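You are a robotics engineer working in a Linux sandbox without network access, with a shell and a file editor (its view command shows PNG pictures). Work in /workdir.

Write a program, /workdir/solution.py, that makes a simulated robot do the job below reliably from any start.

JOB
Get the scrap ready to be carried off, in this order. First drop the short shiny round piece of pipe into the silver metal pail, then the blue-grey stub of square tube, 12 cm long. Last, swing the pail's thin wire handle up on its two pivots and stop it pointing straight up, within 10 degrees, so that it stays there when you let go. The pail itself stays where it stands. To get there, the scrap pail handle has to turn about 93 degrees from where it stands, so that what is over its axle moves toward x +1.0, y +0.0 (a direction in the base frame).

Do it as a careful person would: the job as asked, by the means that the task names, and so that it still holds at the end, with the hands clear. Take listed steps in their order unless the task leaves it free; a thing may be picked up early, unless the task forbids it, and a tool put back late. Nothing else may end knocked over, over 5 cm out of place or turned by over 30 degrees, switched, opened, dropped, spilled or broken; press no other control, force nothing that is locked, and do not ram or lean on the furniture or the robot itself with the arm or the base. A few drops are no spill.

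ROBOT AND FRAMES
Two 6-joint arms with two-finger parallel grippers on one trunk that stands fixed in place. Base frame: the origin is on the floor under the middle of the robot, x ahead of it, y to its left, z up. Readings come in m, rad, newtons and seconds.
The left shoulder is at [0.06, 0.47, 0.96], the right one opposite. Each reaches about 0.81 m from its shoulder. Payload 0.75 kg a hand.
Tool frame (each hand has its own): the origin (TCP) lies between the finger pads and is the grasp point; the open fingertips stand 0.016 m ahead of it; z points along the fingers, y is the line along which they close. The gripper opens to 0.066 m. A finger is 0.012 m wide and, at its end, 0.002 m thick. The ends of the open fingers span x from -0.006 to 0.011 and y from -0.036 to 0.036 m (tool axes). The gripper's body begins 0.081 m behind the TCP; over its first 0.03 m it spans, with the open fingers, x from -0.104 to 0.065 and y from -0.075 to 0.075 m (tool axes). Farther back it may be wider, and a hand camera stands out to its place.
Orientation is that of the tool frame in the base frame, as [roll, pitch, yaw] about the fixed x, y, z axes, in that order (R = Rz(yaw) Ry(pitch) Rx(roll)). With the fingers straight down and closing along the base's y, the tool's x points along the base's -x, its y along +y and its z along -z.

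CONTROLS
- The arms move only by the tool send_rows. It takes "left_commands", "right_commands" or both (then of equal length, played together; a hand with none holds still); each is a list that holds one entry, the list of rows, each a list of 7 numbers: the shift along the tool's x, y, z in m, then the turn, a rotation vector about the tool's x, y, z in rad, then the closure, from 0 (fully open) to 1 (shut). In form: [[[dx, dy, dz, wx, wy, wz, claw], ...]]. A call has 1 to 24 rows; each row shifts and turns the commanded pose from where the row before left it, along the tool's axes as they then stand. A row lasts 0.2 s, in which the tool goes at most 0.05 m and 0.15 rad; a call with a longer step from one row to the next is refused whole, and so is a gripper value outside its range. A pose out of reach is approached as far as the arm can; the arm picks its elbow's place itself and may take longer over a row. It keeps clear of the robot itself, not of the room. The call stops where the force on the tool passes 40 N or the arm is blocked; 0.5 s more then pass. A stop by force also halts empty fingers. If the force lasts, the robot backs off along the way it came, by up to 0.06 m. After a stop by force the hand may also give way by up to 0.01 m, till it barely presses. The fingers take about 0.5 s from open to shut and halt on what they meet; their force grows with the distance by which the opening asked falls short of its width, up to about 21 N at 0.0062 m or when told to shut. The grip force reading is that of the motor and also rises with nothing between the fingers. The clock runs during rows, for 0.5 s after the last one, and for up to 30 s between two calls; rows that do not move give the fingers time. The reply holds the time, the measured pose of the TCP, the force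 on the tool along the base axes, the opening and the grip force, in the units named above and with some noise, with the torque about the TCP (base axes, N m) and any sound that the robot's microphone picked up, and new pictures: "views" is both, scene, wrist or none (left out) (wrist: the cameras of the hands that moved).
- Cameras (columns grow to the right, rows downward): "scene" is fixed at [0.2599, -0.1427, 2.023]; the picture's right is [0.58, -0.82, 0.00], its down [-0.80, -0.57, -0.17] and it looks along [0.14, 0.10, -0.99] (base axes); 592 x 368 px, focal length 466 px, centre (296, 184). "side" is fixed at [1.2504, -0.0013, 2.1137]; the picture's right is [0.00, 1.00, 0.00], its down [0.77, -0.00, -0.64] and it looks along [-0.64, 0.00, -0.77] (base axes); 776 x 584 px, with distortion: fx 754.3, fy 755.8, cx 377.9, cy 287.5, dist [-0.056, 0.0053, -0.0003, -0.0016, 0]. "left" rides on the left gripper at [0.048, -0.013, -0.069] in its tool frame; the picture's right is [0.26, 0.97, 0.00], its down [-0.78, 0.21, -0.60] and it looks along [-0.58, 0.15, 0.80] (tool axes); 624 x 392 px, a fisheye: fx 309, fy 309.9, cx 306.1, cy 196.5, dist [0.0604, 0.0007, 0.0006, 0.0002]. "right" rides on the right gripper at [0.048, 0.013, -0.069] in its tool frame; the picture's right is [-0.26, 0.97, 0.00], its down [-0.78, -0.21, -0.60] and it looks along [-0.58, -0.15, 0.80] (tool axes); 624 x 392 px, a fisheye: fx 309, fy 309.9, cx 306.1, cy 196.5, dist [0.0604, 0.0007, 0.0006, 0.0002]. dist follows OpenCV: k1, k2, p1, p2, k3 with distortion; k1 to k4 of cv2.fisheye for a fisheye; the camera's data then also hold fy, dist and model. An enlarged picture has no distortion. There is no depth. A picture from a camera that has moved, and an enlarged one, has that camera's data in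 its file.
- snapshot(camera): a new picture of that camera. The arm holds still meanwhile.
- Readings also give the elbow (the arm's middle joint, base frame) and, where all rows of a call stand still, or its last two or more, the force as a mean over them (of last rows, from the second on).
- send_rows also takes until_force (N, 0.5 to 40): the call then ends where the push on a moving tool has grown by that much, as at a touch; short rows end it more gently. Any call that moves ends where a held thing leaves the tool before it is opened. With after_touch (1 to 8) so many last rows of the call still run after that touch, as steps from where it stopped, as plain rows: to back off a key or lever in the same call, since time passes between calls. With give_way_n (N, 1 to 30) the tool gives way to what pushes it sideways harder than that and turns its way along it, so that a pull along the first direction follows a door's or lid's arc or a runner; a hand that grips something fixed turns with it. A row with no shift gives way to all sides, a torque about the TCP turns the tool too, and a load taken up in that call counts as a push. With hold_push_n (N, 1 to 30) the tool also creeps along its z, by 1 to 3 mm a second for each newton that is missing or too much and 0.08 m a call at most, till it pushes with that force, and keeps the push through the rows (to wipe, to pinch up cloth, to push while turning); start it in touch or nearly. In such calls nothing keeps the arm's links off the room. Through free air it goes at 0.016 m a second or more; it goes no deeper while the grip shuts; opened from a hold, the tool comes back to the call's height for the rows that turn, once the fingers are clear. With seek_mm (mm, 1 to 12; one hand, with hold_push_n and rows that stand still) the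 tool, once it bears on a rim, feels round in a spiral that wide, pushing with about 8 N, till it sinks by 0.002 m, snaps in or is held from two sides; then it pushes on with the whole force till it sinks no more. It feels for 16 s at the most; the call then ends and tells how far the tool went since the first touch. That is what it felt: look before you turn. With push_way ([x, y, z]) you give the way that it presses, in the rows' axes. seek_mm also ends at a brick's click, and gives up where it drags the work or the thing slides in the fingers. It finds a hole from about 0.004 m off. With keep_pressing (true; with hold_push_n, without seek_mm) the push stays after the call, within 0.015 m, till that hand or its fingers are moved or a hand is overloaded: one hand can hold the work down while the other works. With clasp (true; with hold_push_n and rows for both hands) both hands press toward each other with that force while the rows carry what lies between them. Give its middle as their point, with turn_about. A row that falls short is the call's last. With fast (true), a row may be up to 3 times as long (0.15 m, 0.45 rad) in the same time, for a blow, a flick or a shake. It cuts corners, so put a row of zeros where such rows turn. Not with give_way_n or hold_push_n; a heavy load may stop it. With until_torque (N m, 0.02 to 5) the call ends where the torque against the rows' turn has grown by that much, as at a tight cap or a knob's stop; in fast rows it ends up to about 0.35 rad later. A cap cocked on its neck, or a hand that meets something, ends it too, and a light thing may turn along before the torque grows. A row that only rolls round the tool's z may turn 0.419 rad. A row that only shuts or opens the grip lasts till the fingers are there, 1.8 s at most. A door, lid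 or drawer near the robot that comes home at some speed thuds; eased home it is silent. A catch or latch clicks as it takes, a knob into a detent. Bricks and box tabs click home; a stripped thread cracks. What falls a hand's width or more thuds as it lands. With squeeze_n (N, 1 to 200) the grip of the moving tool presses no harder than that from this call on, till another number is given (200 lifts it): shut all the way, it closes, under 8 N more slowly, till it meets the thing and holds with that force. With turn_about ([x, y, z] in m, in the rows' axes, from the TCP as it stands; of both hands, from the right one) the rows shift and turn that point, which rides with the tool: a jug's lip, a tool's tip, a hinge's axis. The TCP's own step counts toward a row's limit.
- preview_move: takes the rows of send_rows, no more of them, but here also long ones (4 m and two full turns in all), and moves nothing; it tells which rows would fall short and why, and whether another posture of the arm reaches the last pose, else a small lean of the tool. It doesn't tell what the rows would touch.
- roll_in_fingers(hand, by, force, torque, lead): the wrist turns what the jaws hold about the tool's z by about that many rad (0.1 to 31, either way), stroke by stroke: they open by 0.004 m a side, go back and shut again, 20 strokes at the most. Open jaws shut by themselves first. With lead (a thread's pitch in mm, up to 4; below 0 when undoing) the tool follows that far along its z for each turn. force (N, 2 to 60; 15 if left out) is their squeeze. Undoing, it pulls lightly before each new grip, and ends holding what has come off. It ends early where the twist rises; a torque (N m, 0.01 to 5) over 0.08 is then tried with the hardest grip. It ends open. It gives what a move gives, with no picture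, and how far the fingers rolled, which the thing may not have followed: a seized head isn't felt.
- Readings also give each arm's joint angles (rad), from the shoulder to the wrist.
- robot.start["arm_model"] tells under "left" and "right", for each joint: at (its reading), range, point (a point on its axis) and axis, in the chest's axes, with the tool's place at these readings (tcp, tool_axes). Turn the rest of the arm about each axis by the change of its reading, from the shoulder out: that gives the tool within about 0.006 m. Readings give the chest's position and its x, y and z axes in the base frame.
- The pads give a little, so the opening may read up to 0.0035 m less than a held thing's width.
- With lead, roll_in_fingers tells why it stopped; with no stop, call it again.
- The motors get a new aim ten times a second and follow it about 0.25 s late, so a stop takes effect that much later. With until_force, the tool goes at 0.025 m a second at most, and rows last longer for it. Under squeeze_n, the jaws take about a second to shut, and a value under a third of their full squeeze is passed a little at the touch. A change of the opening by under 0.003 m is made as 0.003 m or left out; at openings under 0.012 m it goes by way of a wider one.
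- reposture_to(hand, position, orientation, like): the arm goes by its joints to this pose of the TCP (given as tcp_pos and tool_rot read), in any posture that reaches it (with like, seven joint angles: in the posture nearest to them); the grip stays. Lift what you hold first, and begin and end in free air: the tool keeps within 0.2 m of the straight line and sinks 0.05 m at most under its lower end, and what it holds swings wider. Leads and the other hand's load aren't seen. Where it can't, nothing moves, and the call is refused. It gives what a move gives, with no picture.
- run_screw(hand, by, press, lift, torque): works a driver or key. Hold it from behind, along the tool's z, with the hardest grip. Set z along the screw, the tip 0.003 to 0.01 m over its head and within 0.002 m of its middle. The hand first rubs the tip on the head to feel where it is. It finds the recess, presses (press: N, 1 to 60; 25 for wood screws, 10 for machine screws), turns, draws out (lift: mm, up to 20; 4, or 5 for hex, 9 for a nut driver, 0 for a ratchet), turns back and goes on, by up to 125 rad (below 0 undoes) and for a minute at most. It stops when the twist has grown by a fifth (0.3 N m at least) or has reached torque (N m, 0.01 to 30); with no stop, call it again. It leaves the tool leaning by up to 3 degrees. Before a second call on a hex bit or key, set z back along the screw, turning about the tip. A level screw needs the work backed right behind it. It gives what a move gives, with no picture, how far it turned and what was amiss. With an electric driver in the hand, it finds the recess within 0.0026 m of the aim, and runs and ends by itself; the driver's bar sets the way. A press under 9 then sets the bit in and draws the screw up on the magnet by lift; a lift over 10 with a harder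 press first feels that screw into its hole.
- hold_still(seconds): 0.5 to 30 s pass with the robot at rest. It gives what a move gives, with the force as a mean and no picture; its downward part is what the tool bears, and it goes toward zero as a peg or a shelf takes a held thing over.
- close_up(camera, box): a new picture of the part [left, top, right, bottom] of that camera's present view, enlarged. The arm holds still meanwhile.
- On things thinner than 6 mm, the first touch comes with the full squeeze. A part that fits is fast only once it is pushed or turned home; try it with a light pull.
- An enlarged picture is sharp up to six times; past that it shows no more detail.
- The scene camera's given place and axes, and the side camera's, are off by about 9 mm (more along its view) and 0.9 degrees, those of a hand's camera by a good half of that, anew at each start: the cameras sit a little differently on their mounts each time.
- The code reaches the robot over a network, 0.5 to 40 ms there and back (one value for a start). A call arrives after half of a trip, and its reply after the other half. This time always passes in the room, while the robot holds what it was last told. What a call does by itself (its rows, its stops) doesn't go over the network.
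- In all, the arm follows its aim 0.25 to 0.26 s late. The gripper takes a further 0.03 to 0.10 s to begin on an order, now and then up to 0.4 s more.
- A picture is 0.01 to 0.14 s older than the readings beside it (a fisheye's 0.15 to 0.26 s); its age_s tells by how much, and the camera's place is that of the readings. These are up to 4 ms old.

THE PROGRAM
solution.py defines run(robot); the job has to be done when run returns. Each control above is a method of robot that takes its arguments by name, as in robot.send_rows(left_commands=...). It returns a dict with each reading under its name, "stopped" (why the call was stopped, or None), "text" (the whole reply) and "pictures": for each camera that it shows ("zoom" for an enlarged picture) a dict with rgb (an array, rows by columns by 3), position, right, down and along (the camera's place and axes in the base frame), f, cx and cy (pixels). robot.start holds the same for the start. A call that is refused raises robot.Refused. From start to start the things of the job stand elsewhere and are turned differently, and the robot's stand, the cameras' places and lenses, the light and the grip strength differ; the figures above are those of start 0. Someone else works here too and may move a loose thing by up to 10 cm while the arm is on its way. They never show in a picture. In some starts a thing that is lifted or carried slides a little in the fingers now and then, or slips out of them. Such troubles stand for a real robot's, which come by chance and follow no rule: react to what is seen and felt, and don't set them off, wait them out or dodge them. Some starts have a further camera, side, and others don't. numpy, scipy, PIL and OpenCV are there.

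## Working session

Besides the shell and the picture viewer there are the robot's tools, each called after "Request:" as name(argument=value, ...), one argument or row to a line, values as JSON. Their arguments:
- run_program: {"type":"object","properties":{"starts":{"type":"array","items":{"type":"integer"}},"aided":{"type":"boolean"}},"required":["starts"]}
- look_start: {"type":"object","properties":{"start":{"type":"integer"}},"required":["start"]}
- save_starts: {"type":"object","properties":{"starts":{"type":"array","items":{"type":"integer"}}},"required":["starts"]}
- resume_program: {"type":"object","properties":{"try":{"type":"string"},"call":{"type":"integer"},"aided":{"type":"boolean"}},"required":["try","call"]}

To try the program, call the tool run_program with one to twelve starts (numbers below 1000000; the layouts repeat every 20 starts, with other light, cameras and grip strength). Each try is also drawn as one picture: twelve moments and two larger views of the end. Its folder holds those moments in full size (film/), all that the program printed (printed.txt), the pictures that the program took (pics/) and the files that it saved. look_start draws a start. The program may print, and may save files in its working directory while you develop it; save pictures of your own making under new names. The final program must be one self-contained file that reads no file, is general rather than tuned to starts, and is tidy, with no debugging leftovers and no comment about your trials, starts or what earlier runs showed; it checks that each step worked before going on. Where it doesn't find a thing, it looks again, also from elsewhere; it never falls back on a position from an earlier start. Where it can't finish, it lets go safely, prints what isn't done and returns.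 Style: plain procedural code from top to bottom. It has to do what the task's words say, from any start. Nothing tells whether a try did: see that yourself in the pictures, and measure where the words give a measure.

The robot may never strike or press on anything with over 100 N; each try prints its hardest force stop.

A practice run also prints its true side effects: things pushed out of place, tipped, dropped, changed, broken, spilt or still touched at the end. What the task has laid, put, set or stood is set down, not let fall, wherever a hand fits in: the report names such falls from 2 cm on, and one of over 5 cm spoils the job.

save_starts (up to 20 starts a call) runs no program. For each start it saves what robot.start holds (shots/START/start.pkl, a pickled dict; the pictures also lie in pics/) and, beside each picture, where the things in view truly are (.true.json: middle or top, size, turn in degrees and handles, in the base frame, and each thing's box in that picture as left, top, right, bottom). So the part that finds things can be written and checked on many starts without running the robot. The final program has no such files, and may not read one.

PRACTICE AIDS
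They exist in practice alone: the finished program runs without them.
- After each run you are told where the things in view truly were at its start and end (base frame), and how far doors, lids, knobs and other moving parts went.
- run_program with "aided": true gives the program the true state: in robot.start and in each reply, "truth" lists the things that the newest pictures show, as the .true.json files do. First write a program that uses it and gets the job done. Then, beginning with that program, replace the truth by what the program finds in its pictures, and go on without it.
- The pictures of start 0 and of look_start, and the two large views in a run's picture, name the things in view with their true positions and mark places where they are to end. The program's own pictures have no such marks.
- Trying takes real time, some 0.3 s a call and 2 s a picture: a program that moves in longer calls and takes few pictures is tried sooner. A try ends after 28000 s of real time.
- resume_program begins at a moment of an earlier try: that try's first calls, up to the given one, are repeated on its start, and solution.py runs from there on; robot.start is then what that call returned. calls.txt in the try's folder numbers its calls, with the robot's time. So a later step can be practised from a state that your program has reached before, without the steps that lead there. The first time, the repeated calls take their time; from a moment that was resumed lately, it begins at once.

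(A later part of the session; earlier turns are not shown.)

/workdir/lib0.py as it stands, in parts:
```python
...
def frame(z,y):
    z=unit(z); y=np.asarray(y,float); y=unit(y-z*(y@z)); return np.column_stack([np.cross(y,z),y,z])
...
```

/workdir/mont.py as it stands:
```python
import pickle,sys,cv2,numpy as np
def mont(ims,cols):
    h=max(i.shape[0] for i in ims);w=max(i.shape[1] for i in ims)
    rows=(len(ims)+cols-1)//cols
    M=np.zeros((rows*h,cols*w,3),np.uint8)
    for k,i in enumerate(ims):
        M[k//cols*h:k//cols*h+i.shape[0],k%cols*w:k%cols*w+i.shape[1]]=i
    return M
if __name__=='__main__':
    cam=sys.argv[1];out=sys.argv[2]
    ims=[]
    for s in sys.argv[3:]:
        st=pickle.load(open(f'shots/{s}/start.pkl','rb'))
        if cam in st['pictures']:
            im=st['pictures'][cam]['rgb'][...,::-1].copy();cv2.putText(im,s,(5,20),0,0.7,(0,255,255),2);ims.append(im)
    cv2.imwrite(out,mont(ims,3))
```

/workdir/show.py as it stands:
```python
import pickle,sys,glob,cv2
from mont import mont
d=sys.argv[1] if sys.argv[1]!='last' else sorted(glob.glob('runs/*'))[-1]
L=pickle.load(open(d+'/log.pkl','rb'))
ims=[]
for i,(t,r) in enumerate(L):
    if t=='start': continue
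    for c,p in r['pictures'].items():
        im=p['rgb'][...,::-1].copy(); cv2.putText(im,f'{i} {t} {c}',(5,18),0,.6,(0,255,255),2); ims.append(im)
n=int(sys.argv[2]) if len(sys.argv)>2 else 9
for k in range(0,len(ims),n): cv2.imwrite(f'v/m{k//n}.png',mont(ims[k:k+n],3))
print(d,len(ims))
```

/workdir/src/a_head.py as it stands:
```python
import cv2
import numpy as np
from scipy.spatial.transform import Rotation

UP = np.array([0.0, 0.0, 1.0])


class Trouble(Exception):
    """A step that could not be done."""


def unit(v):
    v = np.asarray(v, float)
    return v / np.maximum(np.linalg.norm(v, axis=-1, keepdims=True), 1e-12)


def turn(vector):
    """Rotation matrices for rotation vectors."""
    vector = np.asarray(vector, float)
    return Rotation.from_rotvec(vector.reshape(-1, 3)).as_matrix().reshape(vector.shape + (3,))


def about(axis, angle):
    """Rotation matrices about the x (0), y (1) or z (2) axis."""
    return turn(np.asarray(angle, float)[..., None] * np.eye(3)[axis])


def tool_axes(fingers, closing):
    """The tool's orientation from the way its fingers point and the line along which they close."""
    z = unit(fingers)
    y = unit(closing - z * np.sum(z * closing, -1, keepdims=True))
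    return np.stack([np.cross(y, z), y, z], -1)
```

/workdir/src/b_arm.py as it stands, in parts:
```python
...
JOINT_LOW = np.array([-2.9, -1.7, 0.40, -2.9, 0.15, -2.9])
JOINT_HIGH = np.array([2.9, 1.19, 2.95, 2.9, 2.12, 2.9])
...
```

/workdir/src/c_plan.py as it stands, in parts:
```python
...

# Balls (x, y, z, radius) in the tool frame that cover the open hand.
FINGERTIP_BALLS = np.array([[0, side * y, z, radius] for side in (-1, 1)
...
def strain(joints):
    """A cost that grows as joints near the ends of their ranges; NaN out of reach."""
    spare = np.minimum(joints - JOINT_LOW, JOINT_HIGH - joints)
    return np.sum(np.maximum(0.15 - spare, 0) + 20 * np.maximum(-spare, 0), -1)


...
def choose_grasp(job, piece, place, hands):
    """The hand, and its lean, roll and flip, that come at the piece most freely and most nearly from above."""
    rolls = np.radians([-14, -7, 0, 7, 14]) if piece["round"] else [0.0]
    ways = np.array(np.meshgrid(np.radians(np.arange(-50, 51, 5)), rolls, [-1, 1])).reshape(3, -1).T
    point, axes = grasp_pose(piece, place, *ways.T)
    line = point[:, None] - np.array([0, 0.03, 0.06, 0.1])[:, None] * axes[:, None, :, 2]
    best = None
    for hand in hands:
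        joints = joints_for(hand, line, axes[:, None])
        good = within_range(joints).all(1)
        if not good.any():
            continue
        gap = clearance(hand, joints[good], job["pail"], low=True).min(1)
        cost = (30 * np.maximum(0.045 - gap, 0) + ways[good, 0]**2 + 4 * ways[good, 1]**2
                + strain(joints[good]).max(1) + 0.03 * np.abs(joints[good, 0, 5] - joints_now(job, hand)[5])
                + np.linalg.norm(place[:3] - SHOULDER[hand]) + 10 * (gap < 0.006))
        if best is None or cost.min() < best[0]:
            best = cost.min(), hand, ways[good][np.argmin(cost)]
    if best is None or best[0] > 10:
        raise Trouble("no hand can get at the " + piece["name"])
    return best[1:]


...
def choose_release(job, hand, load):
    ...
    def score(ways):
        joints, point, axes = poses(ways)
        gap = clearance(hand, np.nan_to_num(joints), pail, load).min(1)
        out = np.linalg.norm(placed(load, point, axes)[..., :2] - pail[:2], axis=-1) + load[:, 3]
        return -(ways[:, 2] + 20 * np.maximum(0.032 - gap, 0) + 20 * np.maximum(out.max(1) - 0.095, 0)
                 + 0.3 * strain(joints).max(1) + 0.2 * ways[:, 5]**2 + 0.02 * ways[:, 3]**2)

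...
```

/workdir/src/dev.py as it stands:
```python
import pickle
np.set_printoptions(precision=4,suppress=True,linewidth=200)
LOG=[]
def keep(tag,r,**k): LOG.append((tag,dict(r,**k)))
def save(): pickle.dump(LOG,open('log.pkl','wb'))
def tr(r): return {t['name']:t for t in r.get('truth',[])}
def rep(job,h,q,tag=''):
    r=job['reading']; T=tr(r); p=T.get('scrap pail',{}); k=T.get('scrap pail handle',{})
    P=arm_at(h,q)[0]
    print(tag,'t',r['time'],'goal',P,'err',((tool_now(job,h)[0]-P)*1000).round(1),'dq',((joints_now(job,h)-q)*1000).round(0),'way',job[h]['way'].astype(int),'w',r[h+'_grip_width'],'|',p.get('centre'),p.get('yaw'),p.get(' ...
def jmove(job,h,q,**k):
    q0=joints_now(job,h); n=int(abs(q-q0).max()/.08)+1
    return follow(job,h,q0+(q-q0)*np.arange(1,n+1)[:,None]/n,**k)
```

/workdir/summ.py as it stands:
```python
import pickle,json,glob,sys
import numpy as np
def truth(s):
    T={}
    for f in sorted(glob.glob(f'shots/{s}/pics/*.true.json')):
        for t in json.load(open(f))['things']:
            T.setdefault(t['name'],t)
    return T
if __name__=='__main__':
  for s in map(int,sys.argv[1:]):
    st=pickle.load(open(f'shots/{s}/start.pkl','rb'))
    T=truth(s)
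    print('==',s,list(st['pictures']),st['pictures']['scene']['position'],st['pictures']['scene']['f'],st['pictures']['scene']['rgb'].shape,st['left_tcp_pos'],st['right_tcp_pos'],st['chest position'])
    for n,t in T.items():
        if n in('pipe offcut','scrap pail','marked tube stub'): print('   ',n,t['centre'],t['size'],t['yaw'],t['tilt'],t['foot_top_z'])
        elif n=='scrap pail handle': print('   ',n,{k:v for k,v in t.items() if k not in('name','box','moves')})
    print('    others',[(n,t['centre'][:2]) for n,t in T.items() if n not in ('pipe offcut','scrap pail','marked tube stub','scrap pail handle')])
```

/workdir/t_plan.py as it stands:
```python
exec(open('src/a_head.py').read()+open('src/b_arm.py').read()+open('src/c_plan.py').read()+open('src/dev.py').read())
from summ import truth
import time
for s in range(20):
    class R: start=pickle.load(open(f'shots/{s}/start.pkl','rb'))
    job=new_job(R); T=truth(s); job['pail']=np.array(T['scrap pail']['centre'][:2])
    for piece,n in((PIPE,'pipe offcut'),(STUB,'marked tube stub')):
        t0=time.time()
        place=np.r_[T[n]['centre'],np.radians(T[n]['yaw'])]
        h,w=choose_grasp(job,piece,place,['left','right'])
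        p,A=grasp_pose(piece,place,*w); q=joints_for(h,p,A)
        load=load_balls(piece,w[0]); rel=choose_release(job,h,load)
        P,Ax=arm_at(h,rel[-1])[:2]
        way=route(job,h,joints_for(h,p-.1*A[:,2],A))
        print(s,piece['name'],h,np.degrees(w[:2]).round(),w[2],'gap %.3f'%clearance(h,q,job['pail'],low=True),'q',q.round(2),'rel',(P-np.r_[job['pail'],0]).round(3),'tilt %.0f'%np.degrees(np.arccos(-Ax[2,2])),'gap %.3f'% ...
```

View /workdir/runs/010_start0/film.png

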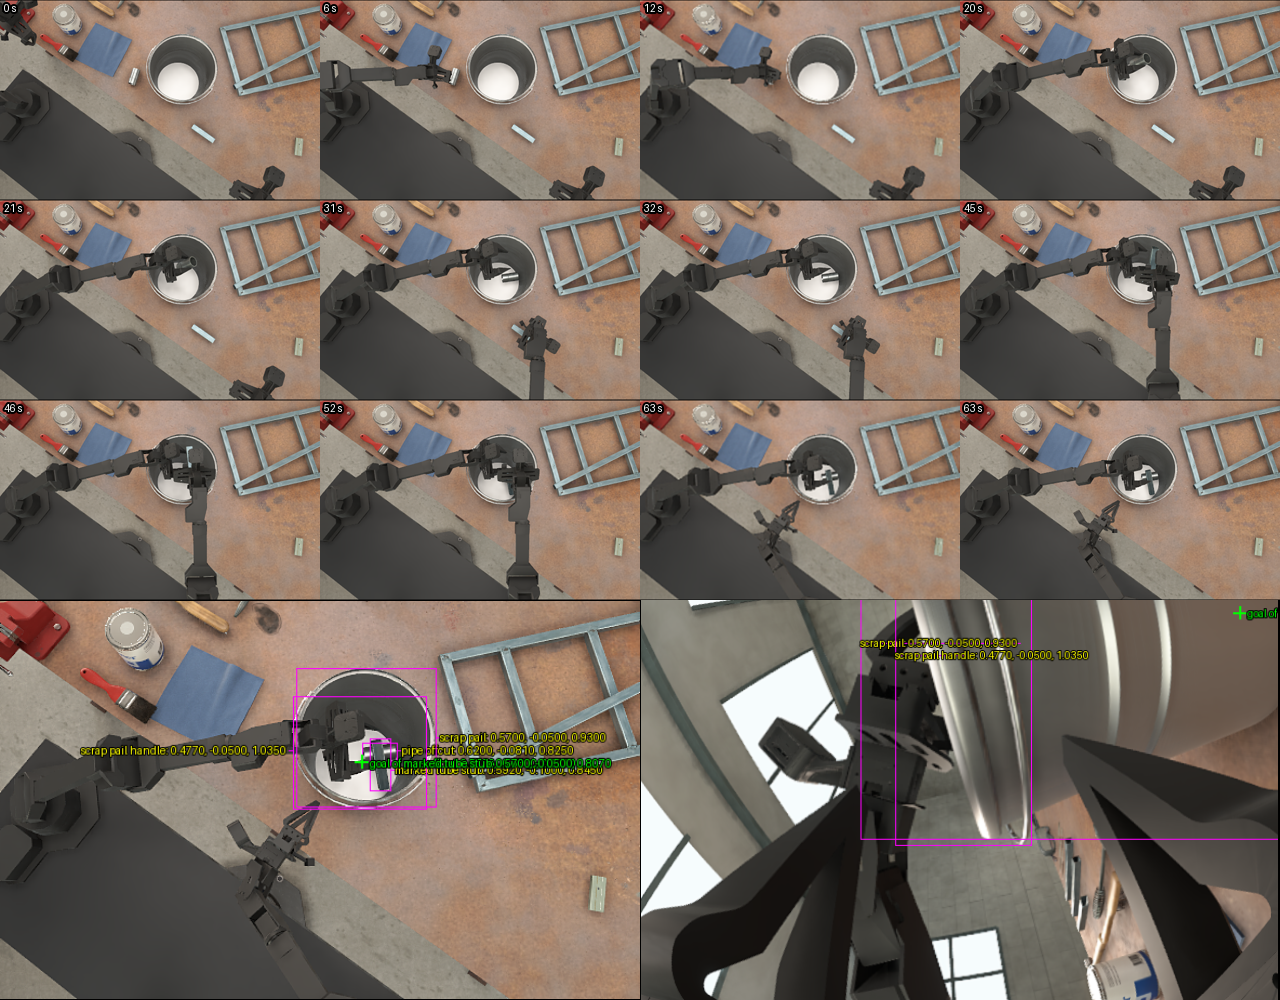

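```bash
cd /workdir; head -c 1800 runs/010_start0/printed.txt; echo; cat runs/010_start0/calls.txt | cut -c1-220; python3 show.py runs/010_start1 9
```

```text
pipe offcut left [-0.3491  0.2443 -1.    ] [ 0.464  0.14   0.821 -2.81 ]
None
now [ 0.464  0.14   0.821 -2.81 ]
None
None
None
err [0.0012 0.0026 0.0021] [ 0.464  0.143  0.821 -2.618]
w 0.0418 20.4 [ 0.459   0.154   0.821  -2.7576]
None
stopped in row 4 (left hand): the force on the tool passed its limit at 40 N (the readings are from after the stop); the commanded pose is now the measured one
w 0.0415 [ 0.591  -0.055   1.04    2.3387]
time: 22.8
left_tcp_pos: [0.5837, -0.0669, 1.0653]
left_tool_rot: [3.121, 1.161, 2.329]
left_wrist_force: [-12.2, 12.1, -4.4]
left_mean force: [-11.06, 10.77, -4.69]
left_torque: [-0.14, -0.3, 0.02]
left_grip_width: 0.066
left_grasp_force: 0.1
left_joint angles: [0.801, 0.881, 0.0, 0.555, -0.017, 0.545, 0.01]
left_elbow: [0.2478, 0.2769, 1.105]
right_tcp_pos: [0.3006, -0.4706, 1.1584]
right_tool_rot: [-3.138, -0.006, 3.136]
right_wrist_force: [0.1, -0.9, -0.1]
right_mean force: [-0.33, -0.44, -0.12]
right_torque: [0.05, 0.0, 0.01]
right_grip_width: 0.066
right_grasp_force: 0.0
right_joint angles: [0.0, -0.337, 0.0, 1.583, -0.003, 1.901, 0.003]
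right_elbow: [0.0171, -0.47, 1.263]
left joints allow a turn about the tool's z of: [2.967, -2.967]
chest position: [-0.0, -0.0001, 0.9601]
chest axes: [[1.0, 0.0, 0.0], [0.0, 1.0, 0.0], [0.0, 0.0, 1.0]]
heard: thud
stops so far: 1, the hardest at 40 N
stopped in row 4 (left hand): the force on the tool passed its limit at 40 N (the readings are from after the stop); the commanded pose is now the measured one
marked tube stub right [0. 0. 1.] [ 0.43   -0.29    0.812  -1.5708]
None
now [ 0.43   -0.29    0.812  -1.5708]
None
None
None
err [ 0.0005 -0.0011  0.0035] [ 0.43   -0.29    0.812  -1.5708]
w 0.0245 20.2 [ 0.429  -0.29    0.813  -1.5533]
None
None
w 0.0245 [ 0.6    -0.064   1.07    0.6807]
time
1 5.7 s send_rows
2 6.6 s send_rows
3 7.3 s send_rows
4 8.8 s send_rows
5 10.7 s send_rows
6 12.4 s send_rows
7 14.0 s send_rows
8 19.5 s send_rows
9 21.1 s send_rows
10 22.8 s send_rows
11 23.9 s send_rows
12 25.2 s send_rows
13 30.6 s send_rows
14 31.6 s send_rows
15 32.3 s send_rows
16 33.8 s send_rows
17 35.7 s send_rows
18 37.6 s send_rows
19 39.2 s send_rows
20 44.7 s send_rows
21 46.0 s send_rows
22 52.3 s send_rows
23 53.9 s send_rows
24 54.7 s send_rows
25 56.0 s send_rows
26 57.5 s send_rows
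27 61.7 s send_rows
28 63.0 s send_rows
runs/010_start1 22
```

View /workdir/v/m0.png

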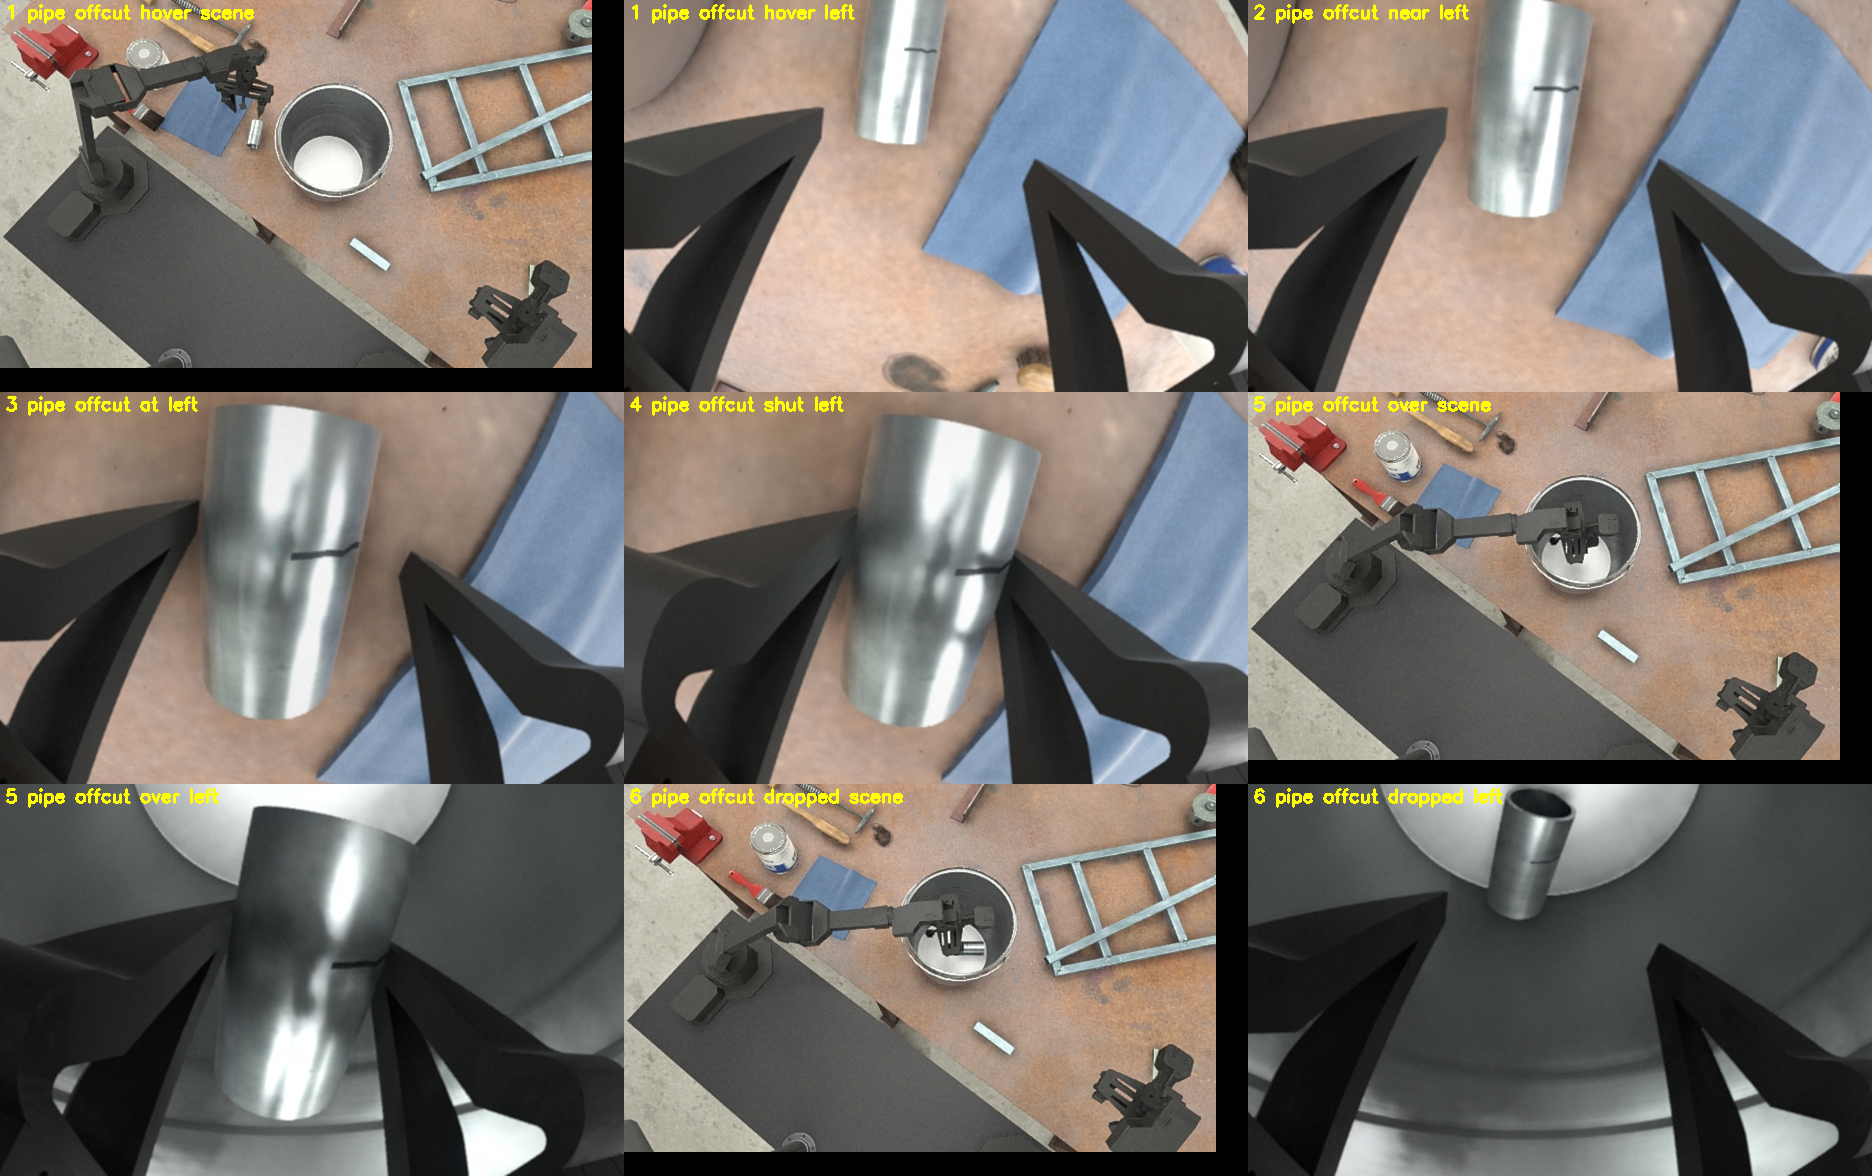

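View /workdir/v/m1.png

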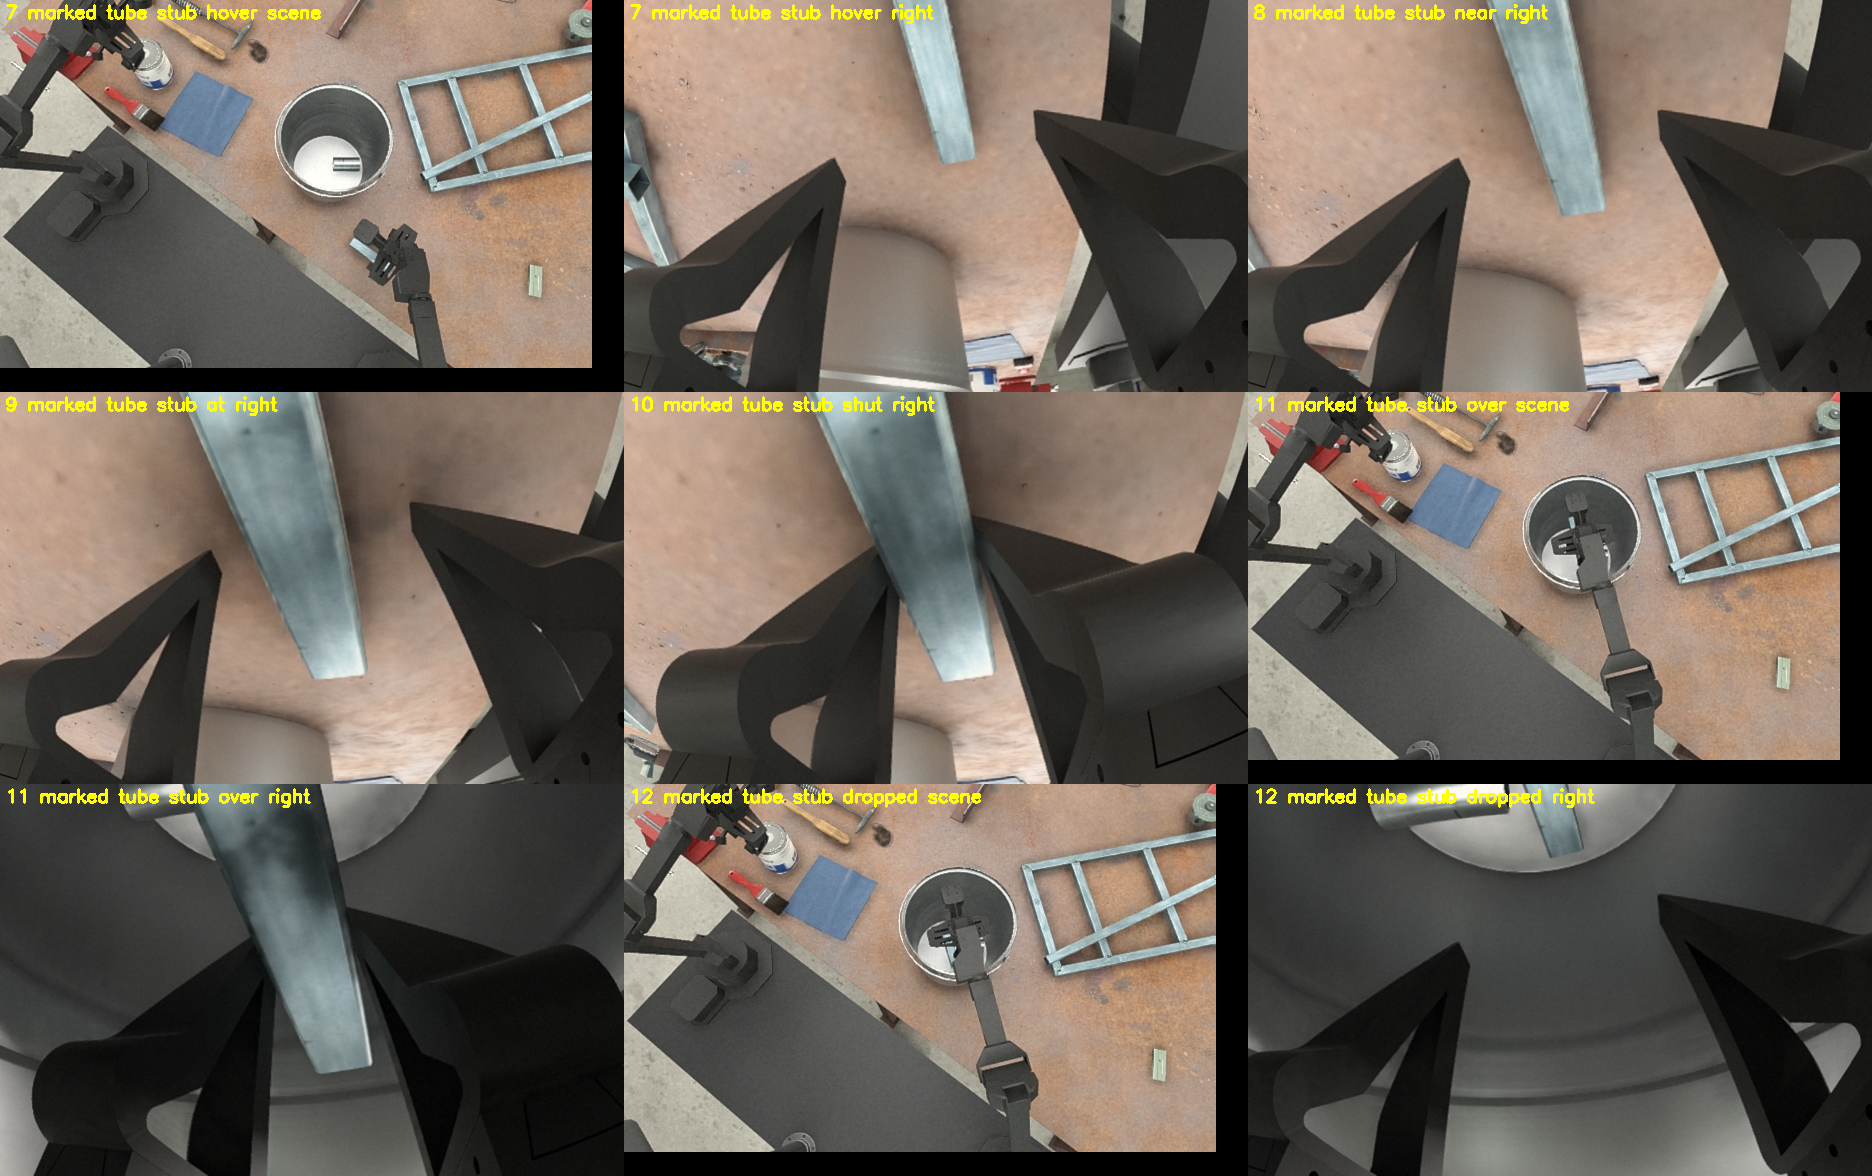

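```bash
cd /workdir; cat > pv.py <<'EOF'
import pickle,sys,cv2
from mont import mont
ims=[]
for d in sys.argv[2:]:
    for t,r in pickle.load(open(d+'/log.pkl','rb')):
        if t.startswith(sys.argv[1]):
            im=r['pictures'][r['hand']]['rgb'][...,::-1].copy(); cv2.putText(im,f'{d[-7:]} {t} {r["hand"]}',(5,18),0,.6,(0,255,255),2); ims.append(im)
cv2.imwrite('v/m0.png',mont(ims,3))
EOF
python3 pv.py pail runs/010_start1 runs/010_start3 runs/010_start4
```

```text
(no output)
```

View /workdir/v/m0.png

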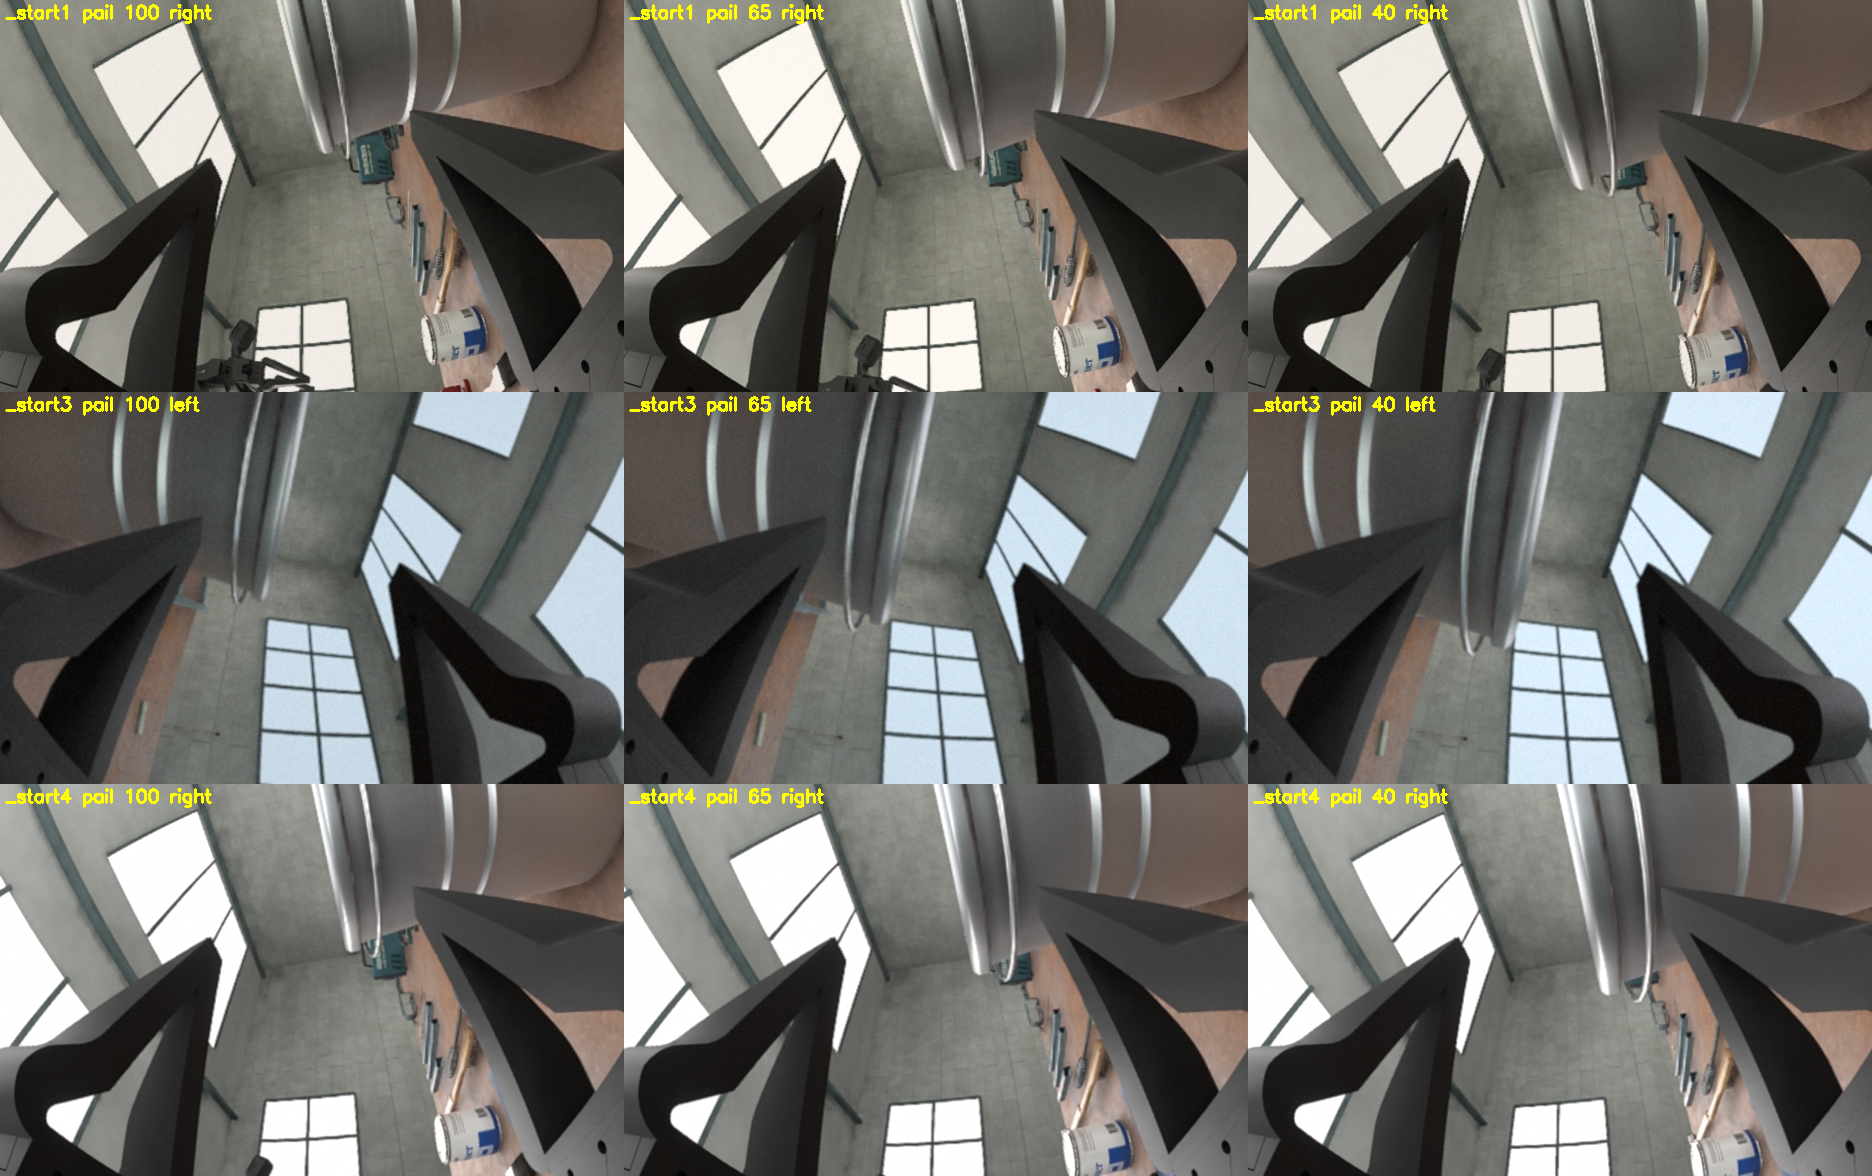

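```bash
cd /workdir; python3 - <<'EOF'
import re
s=open('src/c_plan.py').read()
s=s.replace('''    """A cost that grows as joints near the ends of their ranges; NaN out of reach."""
    spare = np.minimum(joints - JOINT_LOW, JOINT_HIGH - joints)
    return np.sum(np.maximum(0.15 - spare, 0) + 20 * np.maximum(-spare, 0), -1)''','''    """A cost that grows as joints near the ends of their ranges or the arm stretches; NaN out of reach."""
    spare = np.minimum(joints - JOINT_LOW, JOINT_HIGH - joints)
    return (np.sum(np.maximum(0.15 - spare, 0) + 20 * np.maximum(-spare, 0), -1)
            + 3 * np.maximum(STRETCHED_ELBOW - joints[..., 2], 0))''')
s=s.replace('''# Balls (x, y''','''# With a straighter elbow the joints' friction reads as a large force on the tool.
STRETCHED_ELBOW = 0.95
# The way from a grasp back to where the hand's camera sees the whole piece, in the tool frame.
BACK_OFF = np.array([0.5, 0.0, -1.0])

# Balls (x, y''',1)
s=s.replace('''    line = point[:, None] - np.array([0, 0.03, 0.06, 0.1])[:, None] * axes[:, None, :, 2]
''','''    back = axes @ BACK_OFF
    line = point[:, None] + np.array([0, 0.03, 0.06, 0.1])[:, None] * back[:, None]
    grazing = np.maximum(np.arccos(unit(back)[:, 2]) - 0.6, 0)
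''')
s=s.replace("+ ways[good, 0]**2 + 4 * ways[good, 1]**2\n","+ ways[good, 0]**2 + 4 * ways[good, 1]**2 + 3 * grazing[good]**2\n")
s=s.replace("np.maximum(0.032 - gap, 0) + 20 * np.maximum(out.max(1) - 0.095, 0)","np.maximum(0.05 - gap, 0) + 20 * np.maximum(out.max(1) - 0.08, 0)")
open('src/c_plan.py','w').write(s)
t=open('t_plan.py').read()
t=t.replace("p-.1*A[:,2]","p+.1*A@BACK_OFF").replace("print(s,piece['name']","print(s,job['pail'],piece['name'][:4]")
open('t_plan.py','w').write(t)
EOF
python3 t_plan.py
```

```text
0 [ 0.57 -0.05] pipe left [-10.  14.] -1.0 gap 0.040 q [-0.69  0.55  1.59  0.04  0.7  -1.07] rel [-0.026  0.027  1.158] tilt 72 gap 0.050 [-0.8   0.52  0.95  0.05  0.41 -0.05] t 0.2
0 [ 0.57 -0.05] tube right [0. 0.] -1.0 gap 0.055 q [ 0.45  0.42  1.82  0.    0.89 -1.12] rel [0.027 0.023 1.073] tilt 61 gap 0.050 [ 0.69  0.62  0.95 -0.01  0.52  0.02] t 0.2
1 [0.47 0.  ] pipe left [0. 7.] 1.0 gap 0.045 q [-0.55  0.41  1.83 -0.09  0.8   2.18] rel [ 0.02  -0.023  1.054] tilt 46 gap 0.050 [-0.85  0.56  0.98  0.    0.79  0.  ] t 0.2
1 [0.47 0.  ] tube right [0. 0.] -1.0 gap 0.055 q [ 0.71  0.28  2.07  0.    0.79 -0.87] rel [0.017 0.019 1.064] tilt 47 gap 0.050 [ 0.85  0.54  0.99  0.01  0.8  -0.02] t 0.2
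2 [0.52 0.1 ] pipe left [-10.   0.] -1.0 gap 0.052 q [-0.45  0.15  2.29 -0.11  0.54  0.42] rel [ 0.017 -0.014  1.041] tilt 35 gap 0.050 [-0.68  0.5   1.03 -0.01  0.99  0.01] t 0.2
2 [0.52 0.1 ] tube right [0. 0.] -1.0 gap 0.055 q [ 0.8   0.55  1.59  0.    1.   -0.77] rel [-0.027 -0.036  1.157] tilt 71 gap 0.050 [ 0.89  0.52  0.95  0.01  0.44 -0.01] t 0.2
3 [0.52 0.05] pipe left [25. 14.] -1.0 gap 0.041 q [-0.27  0.83  1.12 -0.41  1.49 -0.35] rel [ 0.019 -0.016  1.067] tilt 46 gap 0.050 [-0.74  0.53  0.99  0.02  0.81 -0.03] t 0.2
3 [0.52 0.05] tube right [0. 0.] -1.0 gap 0.055 q [ 0.72  0.46  1.76  0.    0.92 -0.85] rel [0.012 0.021 1.116] tilt 77 gap 0.050 [ 0.8   0.63  0.95  0.74  0.3  -0.76] t 0.2
4 [ 0.52 -0.05] pipe left [-15.  -7.] -1.0 gap 0.045 q [-0.72  0.41  1.86 -0.16  0.6   0.88] rel [ 0.019 -0.015  1.116] tilt 77 gap 0.050 [-0.9   0.63  0.95  0.75  0.3  -0.76] t 0.2
4 [ 0.52 -0.05] tube right [0. 0.] -1.0 gap 0.055 q [ 0.51  0.31  2.01  0.    0.82 -1.06] rel [0.019 0.017 1.064] tilt 47 gap 0.050 [ 0.74  0.53  1.   -0.01  0.8   0.01] t 0.2
5 [0.52 0.05] pipe left [-5.  0.] -1.0 gap 0.048 q [-0.79  0.29  2.04 -0.07  0.73  0.66] rel [ 0.021 -0.02   1.056] tilt 46 gap 0.050 [-0.74  0.55  0.98 -0.01  0.8   0.  ] t 0.2
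5 [0.52 0.05] tube right [0. 0.] -1.0 gap 0.055 q [ 0.72  0.46  1.76  0.    0.92 -0.85] rel [0.012 0.021 1.116] tilt 77 gap 0.050 [ 0.8   0.63  0.95  0.74  0.3  -0.76] t 0.2
6 [0.47 0.  ] pipe left [-10.   0.] 1.0 gap 0.044 q [-0.8   0.27  2.1  -0.14  0.92 -0.6 ] rel [ 0.018 -0.021  1.059] tilt 46 gap 0.050 [-0.85  0.55  0.98 -0.01  0.8   0.02] t 0.2
6 [0.47 0.  ] tube right [0. 0.] -1.0 gap 0.055 q [ 0.71  0.28  2.07  0.    0.79 -0.87] rel [0.017 0.019 1.064] tilt 47 gap 0.050 [ 0.85  0.54  0.99  0.01  0.8  -0.02] t 0.2
7 [ 0.57 -0.05] pipe left [0. 0.] -1.0 gap 0.059 q [-0.71  0.51  1.66  0.    0.97 -0.49] rel [-0.029  0.029  1.156] tilt 71 gap 0.050 [-0.8   0.52  0.95  0.02  0.44 -0.02] t 0.2
7 [ 0.57 -0.05] tube right [0. 0.] -1.0 gap 0.055 q [ 0.45  0.42  1.82  0.    0.89 -1.12] rel [0.027 0.023 1.073] tilt 61 gap 0.050 [ 0.69  0.62  0.95 -0.01  0.52  0.02] t 0.2
8 [0.47 0.  ] pipe left [  5. -14.] 1.0 gap 0.044 q [-0.46  0.49  1.69 -0.3   0.85  0.01] rel [ 0.019 -0.022  1.057] tilt 46 gap 0.050 [-0.85  0.55  0.98  0.01  0.8  -0.01] t 0.2
8 [0.47 0.  ] tube right [0. 0.] -1.0 gap 0.055 q [ 0.71  0.28  2.07  0.    0.79 -0.87] rel [0.017 0.019 1.064] tilt 47 gap 0.050 [ 0.85  0.54  0.99  0.01  0.8  -0.02] t 0.2
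9 [0.52 0.05] pipe left [ -5. -14.] -1.0 gap 0.048 q [-0.33  0.57  1.55 -0.26  0.87  2.28] rel [ 0.021 -0.02   1.056] tilt 46 gap 0.050 [-0.74  0.55  0.98 -0.01  0.8   0.  ] t 0.2
9 [0.52 0.05] tube right [0. 0.] -1.0 gap 0.055 q [ 0.72  0.46  1.76  0.    0.92 -0.85] rel [0.012 0.021 1.116] tilt 77 gap 0.050 [ 0.8   0.63  0.95  0.74  0.3  -0.76] t 0.2
10 [0.47 0.  ] pipe left [5. 0.] 1.0 gap 0.050 q [-0.61  0.38  1.9   0.02  0.78 -0.21] rel [ 0.019 -0.022  1.057] tilt 46 gap 0.050 [-0.85  0.55  0.98  0.01  0.8  -0.01] t 0.2
10 [0.47 0.  ] tube right [0. 0.] -1.0 gap 0.055 q [ 0.71  0.28  2.07  0.    0.79 -0.87] rel [0.017 0.019 1.064] tilt 47 gap 0.050 [ 0.85  0.54  0.99  0.01  0.8  -0.02] t 0.2
11 [ 0.52 -0.05] pipe left [10.  7.] 1.0 gap 0.043 q [-0.68  0.51  1.66 -0.24  0.87  1.78] rel [ 0.011 -0.021  1.116] tilt 77 gap 0.050 [-0.8   0.63  0.95 -0.74  0.3   0.76] t 0.2
11 [ 0.52 -0.05] tube right [0. 0.] -1.0 gap 0.055 q [ 0.51  0.31  2.01  0.    0.82 -1.06] rel [0.019 0.017 1.064] tilt 47 gap 0.050 [ 0.74  0.53  1.   -0.01  0.8   0.01] t 0.2
12 [0.47 0.  ] pipe left [-25.  -7.] 1.0 gap 0.048 q [-0.41  0.43  1.88 -0.63  0.71 -1.34] rel [ 0.016 -0.019  1.067] tilt 47 gap 0.050 [-0.85  0.53  0.99  0.    0.81 -0.  ] t 0.2
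12 [0.47 0.  ] tube right [0. 0.] -1.0 gap 0.055 q [ 0.71  0.28  2.07  0.    0.79 -0.87] rel [0.017 0.019 1.064] tilt 47 gap 0.050 [ 0.85  0.54  0.99  0.01  0.8  -0.02] t 0.2
13 [ 0.57 -0.05] pipe left [0. 0.] 1.0 gap 0.055 q [-0.83  0.58  1.54  0.    1.02 -0.9 ] rel [-0.029  0.029  1.156] tilt 71 gap 0.050 [-0.8   0.52  0.95  0.02  0.44 -0.02] t 0.2
13 [ 0.57 -0.05] tube right [0. 0.] -1.0 gap 0.055 q [ 0.45  0.42  1.82  0.    0.89 -1.12] rel [0.027 0.023 1.073] tilt 61 gap 0.050 [ 0.69  0.62  0.95 -0.01  0.52  0.02] t 0.2
14 [0.57 0.05] pipe left [-30.   0.] 1.0 gap 0.038 q [-0.28  0.61  1.58 -0.66  0.77 -1.69] rel [ 0.021 -0.017  1.088] tilt 60 gap 0.050 [-0.69  0.58  0.95 -0.01  0.57  0.01] t 0.2
14 [0.57 0.05] tube right [0. 0.] -1.0 gap 0.055 q [ 0.65  0.56  1.57  0.    1.01 -0.92] rel [-0.03  -0.031  1.155] tilt 69 gap 0.050 [ 0.8   0.51  0.95 -0.02  0.47  0.02] t 0.2
15 [0.47 0.1 ] pipe left [10. -7.] 1.0 gap 0.045 q [-0.51  0.13  2.29 -0.14  0.52 -0.18] rel [ 0.012 -0.011  1.008] tilt 21 gap 0.050 [-0.74  0.5   1.07  0.    1.2  -0.01] t 0.2
15 [0.47 0.1 ] tube right [0. 0.] -1.0 gap 0.055 q [ 0.89  0.46  1.76  0.    0.92 -0.69] rel [0.001 0.018 1.128] tilt 80 gap 0.050 [ 0.89  0.63  0.95  0.99  0.3  -1.02] t 0.2
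16 [ 0.52 -0.05] pipe left [-20.   0.] -1.0 gap 0.050 q [-0.76  0.36  1.98 -0.09  0.46  0.18] rel [ 0.019 -0.015  1.116] tilt 77 gap 0.050 [-0.9   0.63  0.95  0.75  0.3  -0.76] t 0.2
16 [ 0.52 -0.05] tube right [0. 0.] -1.0 gap 0.055 q [ 0.51  0.31  2.01  0.    0.82 -1.06] rel [0.019 0.017 1.064] tilt 47 gap 0.050 [ 0.74  0.53  1.   -0.01  0.8   0.01] t 0.2
17 [ 0.52 -0.05] pipe left [-15.   7.] -1.0 gap 0.043 q [-0.57  0.53  1.64 -0.22  0.73  0.26] rel [ 0.019 -0.015  1.116] tilt 77 gap 0.050 [-0.9   0.63  0.95  0.75  0.3  -0.76] t 0.2
17 [ 0.52 -0.05] tube right [0. 0.] -1.0 gap 0.055 q [ 0.51  0.31  2.01  0.    0.82 -1.06] rel [0.019 0.017 1.064] tilt 47 gap 0.050 [ 0.74  0.53  1.   -0.01  0.8   0.01] t 0.2
18 [0.47 0.  ] pipe left [-30.   7.] 1.0 gap 0.042 q [-0.52  0.3   2.14 -0.91  0.49 -1.79] rel [ 0.016 -0.018  1.069] tilt 47 gap 0.050 [-0.85  0.53  0.99 -0.    0.81  0.  ] t 0.2
18 [0.47 0.  ] tube right [0. 0.] -1.0 gap 0.055 q [ 0.71  0.28  2.07  0.    0.79 -0.87] rel [0.017 0.019 1.064] tilt 47 gap 0.050 [ 0.85  0.54  0.99  0.01  0.8  -0.02] t 0.2
19 [0.52 0.05] pipe left [ 5. 14.] 1.0 gap 0.043 q [-0.92  0.32  1.98  0.27  0.65  0.34] rel [ 0.021 -0.02   1.056] tilt 46 gap 0.050 [-0.74  0.55  0.98 -0.01  0.8   0.  ] t 0.2
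19 [0.52 0.05] tube right [0. 0.] -1.0 gap 0.055 q [ 0.72  0.46  1.76  0.    0.92 -0.85] rel [0.012 0.021 1.116] tilt 77 gap 0.050 [ 0.8   0.63  0.95  0.74  0.3  -0.76] t 0.2
```

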